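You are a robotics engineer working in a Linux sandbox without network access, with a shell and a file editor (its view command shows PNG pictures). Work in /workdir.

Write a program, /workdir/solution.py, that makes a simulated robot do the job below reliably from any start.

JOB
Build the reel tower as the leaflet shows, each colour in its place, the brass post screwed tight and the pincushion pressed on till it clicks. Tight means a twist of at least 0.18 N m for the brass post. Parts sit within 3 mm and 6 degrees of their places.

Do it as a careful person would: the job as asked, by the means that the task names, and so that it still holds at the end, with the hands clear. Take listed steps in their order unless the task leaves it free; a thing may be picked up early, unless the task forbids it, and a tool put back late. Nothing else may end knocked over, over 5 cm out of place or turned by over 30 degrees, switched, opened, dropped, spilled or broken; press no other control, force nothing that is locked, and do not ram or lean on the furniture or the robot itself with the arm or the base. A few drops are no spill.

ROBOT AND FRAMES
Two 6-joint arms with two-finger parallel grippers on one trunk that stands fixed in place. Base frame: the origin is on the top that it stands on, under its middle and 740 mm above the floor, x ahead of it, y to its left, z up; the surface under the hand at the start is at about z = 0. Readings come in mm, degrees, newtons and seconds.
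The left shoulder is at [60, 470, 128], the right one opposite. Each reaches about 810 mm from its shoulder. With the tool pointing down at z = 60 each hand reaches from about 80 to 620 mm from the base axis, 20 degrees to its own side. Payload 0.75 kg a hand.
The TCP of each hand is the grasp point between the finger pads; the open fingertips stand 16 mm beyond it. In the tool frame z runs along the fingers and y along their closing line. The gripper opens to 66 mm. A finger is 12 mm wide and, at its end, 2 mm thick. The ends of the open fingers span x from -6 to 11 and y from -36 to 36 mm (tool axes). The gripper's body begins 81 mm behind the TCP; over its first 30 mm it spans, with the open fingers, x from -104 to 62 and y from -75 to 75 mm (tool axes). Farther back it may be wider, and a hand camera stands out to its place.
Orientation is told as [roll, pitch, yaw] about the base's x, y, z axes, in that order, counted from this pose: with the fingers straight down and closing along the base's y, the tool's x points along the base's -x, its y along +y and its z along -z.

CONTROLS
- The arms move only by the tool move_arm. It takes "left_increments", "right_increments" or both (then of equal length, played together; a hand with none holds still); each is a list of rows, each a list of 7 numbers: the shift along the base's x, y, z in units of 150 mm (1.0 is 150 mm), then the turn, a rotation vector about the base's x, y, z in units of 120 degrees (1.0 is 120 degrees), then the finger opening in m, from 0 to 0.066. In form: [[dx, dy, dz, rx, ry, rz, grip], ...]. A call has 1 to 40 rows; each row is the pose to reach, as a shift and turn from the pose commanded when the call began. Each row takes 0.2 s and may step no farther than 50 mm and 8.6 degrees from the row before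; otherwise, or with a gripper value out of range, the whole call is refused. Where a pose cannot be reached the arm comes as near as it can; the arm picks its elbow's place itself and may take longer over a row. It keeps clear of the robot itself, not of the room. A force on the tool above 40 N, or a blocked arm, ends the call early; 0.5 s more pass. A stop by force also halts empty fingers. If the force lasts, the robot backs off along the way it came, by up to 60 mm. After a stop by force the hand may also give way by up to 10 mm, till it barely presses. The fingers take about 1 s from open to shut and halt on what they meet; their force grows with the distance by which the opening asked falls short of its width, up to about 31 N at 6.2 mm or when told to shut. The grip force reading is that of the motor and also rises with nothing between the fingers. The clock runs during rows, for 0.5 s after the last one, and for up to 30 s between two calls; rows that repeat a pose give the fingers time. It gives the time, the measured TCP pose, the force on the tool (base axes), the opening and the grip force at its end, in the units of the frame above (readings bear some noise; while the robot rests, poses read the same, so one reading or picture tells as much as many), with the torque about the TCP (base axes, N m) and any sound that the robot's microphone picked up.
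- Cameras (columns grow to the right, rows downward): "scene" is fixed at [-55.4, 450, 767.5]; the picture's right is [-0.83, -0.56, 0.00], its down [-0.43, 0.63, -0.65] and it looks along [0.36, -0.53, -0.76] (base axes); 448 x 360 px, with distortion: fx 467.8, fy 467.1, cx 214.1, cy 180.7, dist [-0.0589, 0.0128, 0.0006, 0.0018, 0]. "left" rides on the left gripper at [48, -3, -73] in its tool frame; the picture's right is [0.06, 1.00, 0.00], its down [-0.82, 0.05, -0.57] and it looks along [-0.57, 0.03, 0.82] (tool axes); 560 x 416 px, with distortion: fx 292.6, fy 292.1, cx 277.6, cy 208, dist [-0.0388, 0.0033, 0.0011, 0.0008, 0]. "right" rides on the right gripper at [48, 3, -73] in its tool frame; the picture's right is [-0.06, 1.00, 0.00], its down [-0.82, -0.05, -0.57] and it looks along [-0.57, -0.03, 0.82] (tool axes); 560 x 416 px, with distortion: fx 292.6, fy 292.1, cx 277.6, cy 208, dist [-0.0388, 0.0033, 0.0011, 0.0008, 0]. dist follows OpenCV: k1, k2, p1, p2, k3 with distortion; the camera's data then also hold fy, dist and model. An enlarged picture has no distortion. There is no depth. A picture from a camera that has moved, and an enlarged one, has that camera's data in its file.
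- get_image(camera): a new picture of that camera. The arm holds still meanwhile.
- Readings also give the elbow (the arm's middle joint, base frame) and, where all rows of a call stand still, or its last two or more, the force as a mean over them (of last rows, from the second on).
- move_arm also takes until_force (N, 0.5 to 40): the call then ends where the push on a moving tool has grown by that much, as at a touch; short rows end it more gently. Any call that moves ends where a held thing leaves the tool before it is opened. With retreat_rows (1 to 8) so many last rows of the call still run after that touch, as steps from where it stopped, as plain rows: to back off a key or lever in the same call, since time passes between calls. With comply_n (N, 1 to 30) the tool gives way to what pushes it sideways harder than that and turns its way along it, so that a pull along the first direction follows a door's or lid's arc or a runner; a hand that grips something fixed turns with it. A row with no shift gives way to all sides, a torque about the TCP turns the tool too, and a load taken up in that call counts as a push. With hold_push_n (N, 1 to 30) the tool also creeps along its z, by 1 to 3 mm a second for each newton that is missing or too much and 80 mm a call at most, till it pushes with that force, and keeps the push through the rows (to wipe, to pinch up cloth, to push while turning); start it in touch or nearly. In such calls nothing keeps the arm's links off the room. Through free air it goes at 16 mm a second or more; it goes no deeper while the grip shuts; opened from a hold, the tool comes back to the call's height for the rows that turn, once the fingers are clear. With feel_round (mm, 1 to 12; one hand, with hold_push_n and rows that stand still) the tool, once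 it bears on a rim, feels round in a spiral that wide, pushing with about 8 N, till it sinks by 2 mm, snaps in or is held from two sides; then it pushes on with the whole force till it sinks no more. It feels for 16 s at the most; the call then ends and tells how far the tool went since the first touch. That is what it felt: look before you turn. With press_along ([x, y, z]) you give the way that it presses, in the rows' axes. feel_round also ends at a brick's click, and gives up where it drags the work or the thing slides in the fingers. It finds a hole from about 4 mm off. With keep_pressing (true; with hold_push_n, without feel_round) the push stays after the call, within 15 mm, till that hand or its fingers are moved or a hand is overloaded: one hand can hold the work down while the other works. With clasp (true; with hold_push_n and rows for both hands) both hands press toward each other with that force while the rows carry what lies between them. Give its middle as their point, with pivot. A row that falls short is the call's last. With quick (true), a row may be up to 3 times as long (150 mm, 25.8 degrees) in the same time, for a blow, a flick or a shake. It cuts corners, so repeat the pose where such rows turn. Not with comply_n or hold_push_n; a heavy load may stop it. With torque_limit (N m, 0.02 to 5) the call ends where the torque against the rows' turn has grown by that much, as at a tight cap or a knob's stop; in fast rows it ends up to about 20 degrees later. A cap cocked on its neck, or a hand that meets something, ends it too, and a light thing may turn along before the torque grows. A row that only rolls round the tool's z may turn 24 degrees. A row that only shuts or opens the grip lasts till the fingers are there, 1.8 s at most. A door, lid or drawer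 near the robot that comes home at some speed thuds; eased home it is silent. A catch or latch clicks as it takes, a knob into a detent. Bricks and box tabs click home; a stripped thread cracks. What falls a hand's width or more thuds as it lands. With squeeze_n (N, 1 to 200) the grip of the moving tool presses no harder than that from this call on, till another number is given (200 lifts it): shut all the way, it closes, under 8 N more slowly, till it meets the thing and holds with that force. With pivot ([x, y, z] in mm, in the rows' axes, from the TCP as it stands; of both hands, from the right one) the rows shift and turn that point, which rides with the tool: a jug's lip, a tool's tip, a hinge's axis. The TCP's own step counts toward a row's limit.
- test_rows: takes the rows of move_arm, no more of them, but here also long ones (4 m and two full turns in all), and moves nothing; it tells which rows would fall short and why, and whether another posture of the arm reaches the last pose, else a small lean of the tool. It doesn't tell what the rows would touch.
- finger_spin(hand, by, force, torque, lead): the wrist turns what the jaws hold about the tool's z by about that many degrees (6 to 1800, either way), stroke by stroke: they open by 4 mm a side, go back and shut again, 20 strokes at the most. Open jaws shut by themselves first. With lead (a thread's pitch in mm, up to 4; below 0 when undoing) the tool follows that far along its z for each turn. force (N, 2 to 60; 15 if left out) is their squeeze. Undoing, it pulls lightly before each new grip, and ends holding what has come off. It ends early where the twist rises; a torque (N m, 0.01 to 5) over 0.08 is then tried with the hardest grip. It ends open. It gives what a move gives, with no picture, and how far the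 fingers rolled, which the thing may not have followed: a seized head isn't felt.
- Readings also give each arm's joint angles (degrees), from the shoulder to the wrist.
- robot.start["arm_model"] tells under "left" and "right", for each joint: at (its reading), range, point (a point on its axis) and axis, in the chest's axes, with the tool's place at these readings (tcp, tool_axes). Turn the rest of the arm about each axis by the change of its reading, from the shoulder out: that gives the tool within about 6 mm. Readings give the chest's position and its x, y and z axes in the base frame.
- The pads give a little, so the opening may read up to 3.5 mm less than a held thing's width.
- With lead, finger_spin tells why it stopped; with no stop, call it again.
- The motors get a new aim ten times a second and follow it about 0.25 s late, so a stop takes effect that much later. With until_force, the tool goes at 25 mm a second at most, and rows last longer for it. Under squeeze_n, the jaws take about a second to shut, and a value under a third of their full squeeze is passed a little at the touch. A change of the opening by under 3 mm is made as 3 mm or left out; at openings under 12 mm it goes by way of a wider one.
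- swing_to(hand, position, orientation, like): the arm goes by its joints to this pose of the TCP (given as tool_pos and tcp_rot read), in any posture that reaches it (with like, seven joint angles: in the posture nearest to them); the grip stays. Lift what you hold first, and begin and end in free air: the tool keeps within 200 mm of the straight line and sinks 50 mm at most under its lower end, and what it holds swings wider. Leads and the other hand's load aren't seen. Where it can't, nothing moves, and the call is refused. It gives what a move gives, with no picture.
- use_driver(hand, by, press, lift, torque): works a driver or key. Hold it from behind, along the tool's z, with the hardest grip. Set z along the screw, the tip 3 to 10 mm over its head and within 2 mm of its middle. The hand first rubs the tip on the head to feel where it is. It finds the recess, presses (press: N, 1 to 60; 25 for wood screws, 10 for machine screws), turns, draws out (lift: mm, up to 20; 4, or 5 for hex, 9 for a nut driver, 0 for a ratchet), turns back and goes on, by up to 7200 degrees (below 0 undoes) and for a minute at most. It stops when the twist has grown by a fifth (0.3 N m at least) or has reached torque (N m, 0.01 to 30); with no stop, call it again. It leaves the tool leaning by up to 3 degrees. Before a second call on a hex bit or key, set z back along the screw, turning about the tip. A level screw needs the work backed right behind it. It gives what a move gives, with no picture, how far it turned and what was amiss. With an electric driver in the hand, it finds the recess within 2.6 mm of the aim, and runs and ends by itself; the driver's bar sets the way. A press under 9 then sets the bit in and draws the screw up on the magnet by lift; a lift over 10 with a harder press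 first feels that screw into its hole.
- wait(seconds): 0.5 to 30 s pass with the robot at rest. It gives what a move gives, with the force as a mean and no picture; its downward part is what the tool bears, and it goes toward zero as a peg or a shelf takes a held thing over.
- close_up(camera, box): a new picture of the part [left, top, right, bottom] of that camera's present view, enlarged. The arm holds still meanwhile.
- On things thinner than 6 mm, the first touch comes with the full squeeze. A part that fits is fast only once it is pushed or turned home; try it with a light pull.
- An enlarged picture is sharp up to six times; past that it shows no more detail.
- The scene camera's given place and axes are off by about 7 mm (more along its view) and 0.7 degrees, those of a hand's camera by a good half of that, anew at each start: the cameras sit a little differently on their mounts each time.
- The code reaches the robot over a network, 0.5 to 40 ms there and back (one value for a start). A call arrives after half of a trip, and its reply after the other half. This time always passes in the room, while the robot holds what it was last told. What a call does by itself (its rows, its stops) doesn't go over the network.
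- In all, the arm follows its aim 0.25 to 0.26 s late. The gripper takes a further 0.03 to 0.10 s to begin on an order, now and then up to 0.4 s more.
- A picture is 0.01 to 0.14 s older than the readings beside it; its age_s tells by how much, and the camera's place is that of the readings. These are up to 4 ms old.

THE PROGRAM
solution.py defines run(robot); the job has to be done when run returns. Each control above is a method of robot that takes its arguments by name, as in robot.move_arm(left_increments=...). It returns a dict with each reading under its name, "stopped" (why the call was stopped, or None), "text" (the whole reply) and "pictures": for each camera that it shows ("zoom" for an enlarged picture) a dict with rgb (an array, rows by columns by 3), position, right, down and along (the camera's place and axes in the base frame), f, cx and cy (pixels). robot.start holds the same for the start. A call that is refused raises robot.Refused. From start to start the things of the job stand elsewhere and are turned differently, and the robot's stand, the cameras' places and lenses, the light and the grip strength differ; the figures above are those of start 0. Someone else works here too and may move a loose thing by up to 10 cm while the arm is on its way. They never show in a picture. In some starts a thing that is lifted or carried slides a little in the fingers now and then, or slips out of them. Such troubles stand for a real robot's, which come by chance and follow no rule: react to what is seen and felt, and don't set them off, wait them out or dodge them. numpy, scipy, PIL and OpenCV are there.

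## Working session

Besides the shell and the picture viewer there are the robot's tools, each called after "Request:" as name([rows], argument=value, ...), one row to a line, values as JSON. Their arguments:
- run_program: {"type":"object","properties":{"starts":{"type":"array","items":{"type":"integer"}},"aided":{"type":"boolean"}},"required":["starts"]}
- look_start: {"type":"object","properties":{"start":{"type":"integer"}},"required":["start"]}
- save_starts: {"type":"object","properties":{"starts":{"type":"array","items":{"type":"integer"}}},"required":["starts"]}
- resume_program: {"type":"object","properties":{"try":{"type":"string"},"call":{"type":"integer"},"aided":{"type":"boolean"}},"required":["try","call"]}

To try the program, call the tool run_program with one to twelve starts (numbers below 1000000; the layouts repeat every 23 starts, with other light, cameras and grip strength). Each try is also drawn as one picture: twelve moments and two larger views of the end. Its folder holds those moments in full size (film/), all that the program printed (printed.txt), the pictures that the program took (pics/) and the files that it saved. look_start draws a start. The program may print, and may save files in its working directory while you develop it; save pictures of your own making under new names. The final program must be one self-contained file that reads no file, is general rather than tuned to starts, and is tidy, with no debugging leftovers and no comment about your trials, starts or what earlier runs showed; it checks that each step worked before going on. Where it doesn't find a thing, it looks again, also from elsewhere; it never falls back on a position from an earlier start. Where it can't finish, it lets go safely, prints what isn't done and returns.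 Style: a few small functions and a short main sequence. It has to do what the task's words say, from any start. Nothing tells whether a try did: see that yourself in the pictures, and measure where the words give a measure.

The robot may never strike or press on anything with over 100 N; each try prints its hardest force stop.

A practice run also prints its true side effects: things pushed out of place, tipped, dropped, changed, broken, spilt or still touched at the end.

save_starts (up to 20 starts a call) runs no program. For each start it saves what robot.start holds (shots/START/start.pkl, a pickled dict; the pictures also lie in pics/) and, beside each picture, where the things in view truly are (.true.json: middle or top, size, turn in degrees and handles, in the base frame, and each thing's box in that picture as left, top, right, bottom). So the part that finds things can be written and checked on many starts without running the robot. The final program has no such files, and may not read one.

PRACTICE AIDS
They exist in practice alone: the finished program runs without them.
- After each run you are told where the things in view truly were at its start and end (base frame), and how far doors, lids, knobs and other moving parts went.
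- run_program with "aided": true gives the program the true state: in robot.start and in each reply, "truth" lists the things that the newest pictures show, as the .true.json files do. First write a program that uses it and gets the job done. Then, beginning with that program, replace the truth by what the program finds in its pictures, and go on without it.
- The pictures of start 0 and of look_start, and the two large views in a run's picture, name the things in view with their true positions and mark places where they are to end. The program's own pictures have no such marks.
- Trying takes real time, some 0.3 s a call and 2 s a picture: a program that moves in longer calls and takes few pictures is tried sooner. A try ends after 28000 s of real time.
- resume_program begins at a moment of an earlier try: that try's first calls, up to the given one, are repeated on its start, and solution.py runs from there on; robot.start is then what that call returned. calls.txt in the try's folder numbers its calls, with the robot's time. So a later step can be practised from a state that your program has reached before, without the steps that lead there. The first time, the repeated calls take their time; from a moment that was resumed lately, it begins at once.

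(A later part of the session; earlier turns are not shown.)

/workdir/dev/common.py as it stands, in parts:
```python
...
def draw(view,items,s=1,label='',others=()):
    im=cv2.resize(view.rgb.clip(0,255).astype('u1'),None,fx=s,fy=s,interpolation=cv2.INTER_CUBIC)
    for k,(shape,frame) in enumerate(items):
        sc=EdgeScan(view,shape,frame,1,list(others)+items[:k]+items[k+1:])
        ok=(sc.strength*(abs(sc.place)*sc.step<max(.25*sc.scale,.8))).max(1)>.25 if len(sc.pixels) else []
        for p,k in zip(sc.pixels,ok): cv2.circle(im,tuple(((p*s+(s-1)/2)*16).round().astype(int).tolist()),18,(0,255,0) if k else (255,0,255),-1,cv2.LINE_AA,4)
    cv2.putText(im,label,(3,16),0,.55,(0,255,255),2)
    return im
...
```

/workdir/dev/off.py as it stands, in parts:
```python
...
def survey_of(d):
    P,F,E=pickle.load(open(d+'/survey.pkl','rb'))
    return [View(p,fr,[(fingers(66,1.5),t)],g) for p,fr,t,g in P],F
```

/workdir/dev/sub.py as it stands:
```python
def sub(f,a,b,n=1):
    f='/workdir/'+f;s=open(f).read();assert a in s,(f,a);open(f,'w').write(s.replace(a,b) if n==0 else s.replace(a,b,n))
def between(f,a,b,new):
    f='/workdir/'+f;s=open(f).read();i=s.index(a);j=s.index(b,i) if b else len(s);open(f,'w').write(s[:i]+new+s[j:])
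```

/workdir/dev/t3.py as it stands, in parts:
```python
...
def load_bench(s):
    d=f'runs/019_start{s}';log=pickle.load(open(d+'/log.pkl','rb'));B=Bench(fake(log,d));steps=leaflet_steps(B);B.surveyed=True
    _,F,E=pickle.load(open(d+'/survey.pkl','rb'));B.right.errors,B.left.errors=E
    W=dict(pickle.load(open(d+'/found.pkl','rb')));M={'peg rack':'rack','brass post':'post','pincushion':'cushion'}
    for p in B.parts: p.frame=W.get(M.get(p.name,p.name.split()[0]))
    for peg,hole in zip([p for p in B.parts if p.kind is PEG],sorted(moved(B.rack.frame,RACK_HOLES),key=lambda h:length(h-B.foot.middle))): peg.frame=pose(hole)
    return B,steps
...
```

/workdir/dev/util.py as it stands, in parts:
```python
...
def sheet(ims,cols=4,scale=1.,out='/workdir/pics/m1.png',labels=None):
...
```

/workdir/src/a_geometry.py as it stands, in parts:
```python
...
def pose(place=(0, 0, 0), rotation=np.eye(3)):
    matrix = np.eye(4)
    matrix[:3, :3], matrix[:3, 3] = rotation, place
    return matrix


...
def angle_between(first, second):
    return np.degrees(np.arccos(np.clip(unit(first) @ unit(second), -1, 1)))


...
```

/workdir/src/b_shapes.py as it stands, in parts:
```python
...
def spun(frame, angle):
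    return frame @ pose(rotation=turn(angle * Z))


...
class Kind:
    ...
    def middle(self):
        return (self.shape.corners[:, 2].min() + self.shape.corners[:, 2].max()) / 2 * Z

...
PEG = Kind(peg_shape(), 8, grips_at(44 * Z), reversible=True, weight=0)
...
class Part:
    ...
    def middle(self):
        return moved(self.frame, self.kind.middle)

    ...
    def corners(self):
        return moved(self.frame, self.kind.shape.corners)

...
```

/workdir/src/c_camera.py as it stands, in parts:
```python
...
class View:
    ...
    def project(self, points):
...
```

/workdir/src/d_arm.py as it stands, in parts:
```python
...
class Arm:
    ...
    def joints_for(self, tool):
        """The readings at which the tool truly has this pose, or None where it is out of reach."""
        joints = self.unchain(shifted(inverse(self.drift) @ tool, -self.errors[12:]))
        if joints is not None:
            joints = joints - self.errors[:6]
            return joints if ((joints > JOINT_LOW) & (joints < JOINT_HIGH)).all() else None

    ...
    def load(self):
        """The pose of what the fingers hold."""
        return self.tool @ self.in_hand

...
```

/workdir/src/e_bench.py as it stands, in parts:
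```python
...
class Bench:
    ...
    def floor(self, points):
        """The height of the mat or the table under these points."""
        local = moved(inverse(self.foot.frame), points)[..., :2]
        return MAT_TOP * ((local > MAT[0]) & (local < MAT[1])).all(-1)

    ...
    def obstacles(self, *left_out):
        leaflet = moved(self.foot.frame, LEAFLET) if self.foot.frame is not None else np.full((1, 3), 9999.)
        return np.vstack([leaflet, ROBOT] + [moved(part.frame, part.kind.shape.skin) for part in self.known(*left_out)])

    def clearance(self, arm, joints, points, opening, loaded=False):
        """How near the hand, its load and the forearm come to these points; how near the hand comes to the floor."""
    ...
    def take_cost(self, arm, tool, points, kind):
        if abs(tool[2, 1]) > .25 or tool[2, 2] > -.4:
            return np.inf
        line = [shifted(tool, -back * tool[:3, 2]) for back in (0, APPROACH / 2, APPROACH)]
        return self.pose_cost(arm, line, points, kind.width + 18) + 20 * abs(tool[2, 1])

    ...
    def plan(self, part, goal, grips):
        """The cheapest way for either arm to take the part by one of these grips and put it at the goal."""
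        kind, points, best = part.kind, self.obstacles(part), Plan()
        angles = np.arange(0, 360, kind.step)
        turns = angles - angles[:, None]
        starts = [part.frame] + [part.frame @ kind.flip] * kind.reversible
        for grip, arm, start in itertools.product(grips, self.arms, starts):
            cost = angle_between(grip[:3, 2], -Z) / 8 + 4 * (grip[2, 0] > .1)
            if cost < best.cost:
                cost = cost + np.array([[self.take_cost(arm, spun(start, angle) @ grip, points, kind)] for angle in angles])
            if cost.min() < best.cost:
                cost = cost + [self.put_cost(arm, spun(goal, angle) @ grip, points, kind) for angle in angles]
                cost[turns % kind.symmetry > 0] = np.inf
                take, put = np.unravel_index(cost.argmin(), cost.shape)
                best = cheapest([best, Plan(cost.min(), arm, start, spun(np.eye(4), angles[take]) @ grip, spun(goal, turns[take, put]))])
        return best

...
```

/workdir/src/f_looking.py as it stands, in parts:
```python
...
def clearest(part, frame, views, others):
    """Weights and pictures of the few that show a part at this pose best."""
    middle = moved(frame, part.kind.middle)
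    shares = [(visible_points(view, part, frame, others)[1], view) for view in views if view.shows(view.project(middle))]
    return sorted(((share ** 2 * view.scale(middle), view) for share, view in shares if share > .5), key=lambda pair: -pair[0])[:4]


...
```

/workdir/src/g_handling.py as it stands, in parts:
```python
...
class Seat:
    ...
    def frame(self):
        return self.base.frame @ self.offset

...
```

```bash
cd /workdir && python3 - <<'E'
import sys; sys.path.insert(0,'dev')
from sub import *
sub('src/e_bench.py','''        starts = [part.frame] + [part.frame @ kind.flip] * kind.reversible
''','''        starts = [part.frame] + [part.frame @ kind.flip] * kind.reversible
        sunk = pose(np.clip((self.floor(part.corners) - part.corners[:, 2]).max(), 0, 5) * Z)  # by an error of sight
''')
sub('src/e_bench.py','self.take_cost(arm, spun(start, angle) @ grip','self.take_cost(arm, sunk @ spun(start, angle) @ grip')
E
cat > /tmp/d8.py <<'E'
import sys,time; sys.path.insert(0,'dev')
from t3 import *
for s in (2,5,6,7,9,12,13,15,16,18,20,22):
    B,steps=load_bench(s)
    print(s,' '.join(f'{p.name[:4]}:{p.corners[:,2].min():.1f}' for p in B.parts if p.kind is not PEG))
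E
python3 /tmp/d8.py; export OMP_NUM_THREADS=1; (python3 dev/t3.py 2 5 6 7 9 12 > /tmp/a.txt 2>&1 & python3 dev/t3.py 13 15 16 18 20 22 > /tmp/b.txt 2>&1; wait); cat /tmp/a.txt /tmp/b.txt
```

```text
2 foot:9.0 peg :7.1 bloc:5.8 colu:6.5 tier:-2.2 bras:6.5 pinc:5.9 gree:8.1 blue:7.9 yell:5.9 red :7.7 oran:-4.0 whit:6.8 pink:6.7 purp:4.8
5 foot:9.0 peg :7.2 bloc:6.6 colu:8.2 tier:6.9 bras:5.7 pinc:6.8 gree:-0.2 blue:-2.9 yell:-4.0 red :6.7 oran:6.2 whit:3.4 pink:6.0 purp:6.0
6 foot:9.0 peg :8.0 bloc:4.5 colu:6.2 tier:6.7 bras:5.4 pinc:9.7 gree:8.1 blue:-2.2 yell:5.9 red :7.0 oran:5.9 whit:7.1 pink:-2.8 purp:7.6
7 foot:9.0 peg :4.6 bloc:5.7 colu:7.0 tier:6.7 bras:-2.2 pinc:6.8 gree:7.7 blue:3.1 yell:-3.1 red :6.9 oran:6.1 whit:6.9 pink:-4.5 purp:7.7
9 foot:9.0 peg :7.4 bloc:5.2 colu:6.3 tier:5.4 bras:5.9 pinc:6.6 gree:7.0 blue:-7.7 yell:-5.4 red :6.1 oran:5.9 whit:5.8 pink:5.3 purp:5.7
12 foot:9.0 peg :7.5 bloc:6.5 colu:7.2 tier:7.0 bras:6.2 pinc:7.9 gree:7.8 blue:7.8 yell:6.9 red :8.0 oran:-3.0 whit:5.6 pink:7.4 purp:5.7
13 foot:9.0 peg :3.7 bloc:6.2 colu:7.1 tier:7.2 bras:7.1 pinc:6.1 gree:7.3 blue:6.7 yell:-3.1 red :4.1 oran:6.8 whit:5.5 pink:-3.9 purp:7.7
15 foot:9.0 peg :7.6 bloc:4.7 colu:6.8 tier:6.6 bras:5.0 pinc:7.7 gree:3.0 blue:6.9 yell:6.2 red :8.6 oran:-5.4 whit:7.5 pink:-6.0 purp:5.9
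16 foot:9.0 peg :7.8 bloc:4.3 colu:7.6 tier:7.4 bras:4.9 pinc:4.6 gree:-4.5 blue:-3.2 yell:-1.6 red :7.4 oran:7.8 whit:7.4 pink:-3.4 purp:7.2
18 foot:9.0 peg :5.6 bloc:8.5 colu:8.9 tier:7.2 bras:5.5 pinc:6.9 gree:6.3 blue:6.5 yell:4.4 red :5.1 oran:3.6 whit:7.1 pink:-4.2 purp:-2.6
20 foot:9.0 peg :4.7 bloc:5.9 colu:6.2 tier:6.3 bras:5.7 pinc:5.9 gree:6.8 blue:7.9 yell:6.3 red :6.2 oran:5.4 whit:5.6 pink:-5.6 purp:7.5
22 foot:9.0 peg :8.0 bloc:4.5 colu:6.3 tier:5.6 bras:6.4 pinc:6.3 gree:7.4 blue:-2.1 yell:-2.6 red :7.1 oran:6.6 whit:6.0 pink:7.3 purp:8.1
2: | 2r12 1r0 3r24 2r12 2l12 | gre0r0 blu2r0 yel0r0 red0r0 ora_15r54 | col0r0 | tie16l24 | bra_inf(>19r-56@[ 339. -469.]>0r0) | 3r24 11r44 4l24 | whi2r12 pin4r0 pur1r0 | pin8r0 10
5: | 2r12 1r0 3r24 2r12 2l12 | gre1r0 blu_13r54 yel_13r54 red0r0 ora2r0 | col3r24 | tie23l24 | bra_inf(>19r44@[ 401. -289.]>0r0) | 3r24 11r44 4l24 | whi2r12 pin3r0 pur1r0 | pin7r0 9
6: | 2r12 0r0 3r24 2l12 2l12 | gre0r0 blu2r0 yel0r0 red1r0 ora2r0 | col_inf(>inf) | tie12l24 | bra_inf(>inf) | 3r24 10r44 4l24 | whi2r12 pin3r0 pur2r0 | pin6r0 11
7: | 4r24 2r12 4l24 0l0 0l0 | gre1r0 blu1r0 yel_20r-36 red0r0 ora1r0 | col0r0 | tie9l12 | bra_inf(>11r44@[ 424. -214.]>0r0) | 5r34 21r54 2l12 | whi3r12 pin3r0 pur1r0 | pin7r0 11
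9: | 4l24 2l12 2l12 0l0 0l0 | gre2r12 blu_16r54 yel1r0 red1r0 ora2r12 | col2l12 | tie7l0 | bra_inf(>22l54@[ 221. -189.]>3r0) | 16r54 15l44 2l12 | whi3r12 pin10r12 pur9r12 | pin12r12 12
12: | 2r12 0r0 3r24 2l12 2l12 | gre1r0 blu1r0 yel0r0 red1r0 ora_11r54 | col3r24 | tie13l24 | bra_inf(>30r-56@[ 241. -476.]>1r0) | 3r24 10r44 4l24 | whi3r12 pin10r-24 pur2r0 | pin7r0 12
13: | 2r12 0r0 3r24 2l12 2l12 | gre1r0 blu0r0 yel_17r54 red1r0 ora1r0 | col0r0 | tie23l24 | bra_inf(>inf) | 3r24 10r44 4l24 | whi2r12 pin3r0 pur1r0 | pin7r0 10
15: | 3r24 2r12 4l24 0l0 0l0 | gre2r0 blu1r0 yel1r0 red2r12 ora_21r-36 | col3r24 | tie9l12 | bra_inf(>12r54@[ 365. -386.]>0r0) | 7r34 22l54 2l12 | whi2r12 pin_19r54 pur2r0 | pin4r0 11
16: | 2r12 1r0 3r24 2l12 2l12 | gre0r0 blu1r0 yel_18r-36 red2r12 ora0r0 | col0r0 | tie19r-24 | bra_inf(>inf) | 3r24 11r44 4l24 | whi2r12 pin3r0 pur1r0 | pin6r0 9
18: | 4l24 2l12 2l12 0l0 0l0 | gre0r0 blu0r0 yel0r0 red1r0 ora3r12 | col3l12 | tie5l0 | bra_inf(>20r54@[ 363. -190.]>1r0) | 16r54 15l44 2l12 | whi2r12 pin_inf(>inf) pur_25r54 | pin12r12 14
20: | 2r12 1r0 3r24 2l12 2l12 | gre0r0 blu1r0 yel0r0 red1r0 ora1r0 | col0r0 | tie13l24 | bra_inf(>inf) | 3r24 10r44 4l24 | whi2r12 pin_inf(>inf) pur1r0 | pin7r0 12
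22: | 2r12 0r0 3r24 2l12 2l12 | gre1r0 blu_13r54 yel_17r44 red2r12 ora1r0 | col0r0 | tie13l24 | bra_inf(>13r54@[ 395. -292.]>0r0) | 3r24 10r44 4l24 | whi2r12 pin3r0 pur2r0 | pin6r0 10
```

```bash
cd /workdir && python3 - <<'E'
import pickle
for r in ('013','017'):
  L=pickle.load(open(f'/workdir/runs/{r}_start0/log.pkl','rb'))
  T=[l['res']['truth'] for l in L if l['res'].get('truth')]
  print(r,len(T))
  if T:
    for t in T[-1]: print(t)
E
tail -40 runs/017_start0/printed.txt | cut -c1-200; grep -n "^   v.*\(yellow\|red\|blue\|green\|column\|tier\|orange\)" runs/013_start0/dev.txt | head -30
```

```text
013 0
017 0
101:   v34 yellow 0.90 [-0.3 -0.4 -2.3  0.1 -0.1 -0. ]
104:   v36 yellow 0.88 [-0.6  0.5 -0.1  0.1 -0.  -0.2]
109:   v38 yellow 0.98 [-0.4  1.   0.3  0.3  0.  -0. ]
112:   v39 orange 0.97 [ 0.3  0.8 -2.5 -0.   0.4  0.1]
115:   v41 orange 0.97 [-0.1 -0.1 -0.5 -0.2 -0.1 -0. ]
123:   v43 orange 0.92 [-0.4 -0.1  0.9 -1.  -1.2  0. ]
126:   v44 red 0.95 [ 0.4  0.2 -2.1  0.1 -0.1  0. ]
129:   v46 red 0.94 [-1.   0.   0.   0.2  0.4 -0.2]
136:   v48 red 0.96 [ 0.7  0.1  1.3  0.4 -0.3  0. ]
139:   v49 blue 0.96 [-0.1  0.9 -1.9  0.1 -0.2  0. ]
142:   v51 blue 0.96 [-0.  -0.4 -0.1 -0.   0.1  0.1]
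147:   v53 blue 0.95 [-0.3  0.3  0.5  0.1 -0.2  0. ]
150:   v54 green 0.95 [ 0.5  1.  -1.9  0.1 -0.2  0. ]
153:   v56 green 0.92 [-0.7  0.3  0.3  0.1  0.1 -0.1]
158:   v58 green 0.97 [ 0.3  0.9  0.5 -0.1  0.1  0. ]
161:   v59 column 0.78 [ 0.8 -0.3 -2.4 -0.1 -0.  -0.5]
164:   v61 column 0.70 [-0.1 -0.1 -0.3 -0.2 -0.2 -0.7]
169:   v63 column 0.81 [ 0.   0.7 -1.1 -0.  -0.1 -0.1]
172:   v64 tier 0.97 [-1.1 -1.4  0.9  0.4 -0.2  0.9]
175:   v66 tier 0.93 [ 0.5 -0.3 -0.4  0.2 -0.3 -0.8]
176:   v67 column 0.70 [ 0.1 -0.4 -0.1  0.6  0.2 -0.3]
182:   v70 tier 0.97 [ 0.  -0.   0.2 -0.4 -0.2  0. ]
183:   v71 column 0.69 [ 0.  -0.3 -0.1 -0.2  0.  -0.3]
187:   v72 tier 0.83 [-0.2 -0.2 -0.2 -0.5 -0.2 -0.1]
```

```bash
cd /workdir && cat > /tmp/d9.py <<'E'
import sys,time; sys.path.insert(0,'dev')
from t3 import *
ims=[]
for s,n in ((6,'column'),(6,'brass post'),(13,'brass post'),(16,'brass post'),(20,'brass post'),(18,'pink reel'),(20,'pink reel'),(12,'brass post')):
    B,steps=load_bench(s);p=[p for p in B.parts if p.name==n][0];V,F=survey_of(f'runs/019_start{s}')
    print(s,n,p.middle.round(),p.frame[:3,2],F[:3,3])
    C=clearest(p,p.frame,V,[])
    for _,v in C[:2]:
        im=draw(v,[(p.kind.shape,p.frame)],2);ims.append(cv2.getRectSubPix(im,(420,420),tuple(map(float,v.project(p.middle)*2))))
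    pts=B.obstacles(p);sunk=pose(np.clip((B.floor(p.corners)-p.corners[:,2]).max(),0,5)*Z)
    for arm in B.arms:
      for st in [p.frame]+[p.frame@p.kind.flip]*p.kind.reversible:
        for g in p.kind.grips:
            R=[]
            for a in range(0,360,15):
                t=sunk@spun(st,a)@g
                if abs(t[2,1])<.14 and t[2,2]<-.4:
                    j=arm.joints_for(t);R.append('noik' if j is None else np.round(B.clearance(arm,j,pts,p.kind.width+18),1).tolist())
            if R and R[0]!='noik': print('   ',arm.side,round(angle_between(g[:3,2],-Z)*np.sign(.01-g[2,0])),R)
sheet(ims,4,1)
E
python3 /tmp/d9.py
```

```text
6 column [306.  17.  21.] [-0.99  0.13  0.  ] [ 298.65 -121.16   33.  ]
    right 24 [[-9.5, -45.2], [-8.6, -44.9]]
    right 34 [[-10.6, -21.4], [-8.2, -21.0]]
    right 44 [[-11.2, 3.4], [-8.2, 3.9]]
    right 54 [[-11.3, 3.2], [-7.6, 3.7]]
    right -24 [[-9.7, -8.8], [-8.6, -8.6]]
    right -36 [[-10.6, 1.4], [-8.2, 1.8]]
    right -46 [[-11.2, 1.3], [-7.5, 1.7]]
    right -56 [[-11.3, 1.5], [-6.6, 2.0]]
    left 24 [[-9.5, -45.2], [-8.6, -44.9]]
    left 34 [[-10.6, -21.4], [-8.2, -21.0]]
    left 44 [[-11.2, 3.4], [-8.2, 3.9]]
    left 54 [[-11.3, 3.2], [-7.6, 3.7]]
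    left -24 [[-9.7, -8.8], [-8.6, -8.6]]
    left -36 [[-10.6, 1.4], [-8.2, 1.8]]
    left -46 [[-11.2, 1.3], [-7.5, 1.7]]
    left -56 [[-11.3, 1.5], [-6.6, 2.0]]
6 brass post [ 449. -320.   18.] [0.83 0.56 0.03] [ 298.65 -121.16   33.  ]
    right 44 [[-22.8, 5.0]]
    right 54 [[-22.9, 4.8]]
13 brass post [470. -49.  20.] [ 0.76 -0.65  0.07] [ 301.31 -123.13   33.  ]
16 brass post [ 359. -254.   18.] [0.08 0.99 0.06] [ 302.08 -119.1    33.  ]
    right 24 [[-25.6, -44.8]]
    right 34 [[-24.3, -20.2]]
    right 44 [[-12.9, 5.2]]
    right 54 [[5.1, 5.1]]
    right -24 [[-9.9, -2.9]]
    right -36 [[-3.9, 3.2]]
    right -46 [[2.8, 3.3]]
    right -56 [[9.3, 3.6]]
20 brass post [461. -83.  19.] [ 1.   -0.02  0.08] [ 297.32 -117.77   33.  ]
18 pink reel [ 180. -441.   10.] [0.12 0.99 0.05] [297.41 -20.36  33.  ]
    right 24 [[-24.0, -55.3]]
    right 34 [[-19.6, -30.9]]
    right 44 [[-17.0, -5.3]]
    right 54 [[-3.0, 5.9]]
    right -46 [[-8.9, 4.0]]
    right -56 [[-3.0, 4.3]]
    right 34 [[-16.2, -35.6]]
    right 44 [[-21.7, -10.5]]
    right 54 [[-25.5, 5.5]]
    right -36 [[-18.4, 3.6]]
    right -46 [[-22.1, 3.5]]
    right -56 [[-25.5, 3.7]]
20 pink reel [138. -32.   8.] [-1.   -0.07  0.01] [ 297.32 -117.77   33.  ]
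    right 24 [[-26.8, -52.6]]
    right 34 [[-24.5, -28.5]]
    right 44 [[-26.9, -3.1]]
    right 54 [[-27.5, 4.3]]
    right -24 [[-24.9, -9.0]]
    right -36 [[-24.1, 2.5]]
    right -46 [[-28.7, 2.4]]
    right -56 [[-23.9, 2.7]]
    right 34 [[-13.9, -40.9]]
    right 44 [[-13.9, -15.6]]
    right 54 [[-8.8, 4.2]]
    right -36 [[1.1, 0.7]]
    right -46 [[7.3, 2.3]]
    right -56 [[13.8, 2.5]]
    left 24 [[-26.8, -52.6]]
    left 34 [[-39.6, -28.5]]
    left 44 [[-38.9, -3.1]]
    left 54 [[-40.5, 4.3]]
    left -24 [[-26.6, -9.0]]
    left -36 [[-40.4, 2.5]]
    left -46 [[-39.8, 2.4]]
    left -56 [[-41.3, 2.7]]
    left 34 [[-13.9, -40.9]]
    left 44 [[-13.9, -15.6]]
    left 54 [[-8.8, 4.2]]
    left -36 [[1.1, 0.7]]
    left -46 [[7.3, 2.3]]
    left -56 [[13.8, 2.5]]
12 brass post [473. -52.  19.] [-0.42 -0.9   0.07] [ 301.12 -126.33   33.  ]
    right 24 [[-15.6, -44.4]]
    right 34 [[-4.3, -19.8]]
    right 44 [[6.8, 5.5]]
    right 54 [[14.1, 5.3]]
    right -24 [[-11.5, -2.6]]
    right -36 [[-11.0, 3.4]]
    right -46 [[-2.4, 3.5]]
    right -56 [[9.3, 3.8]]
```

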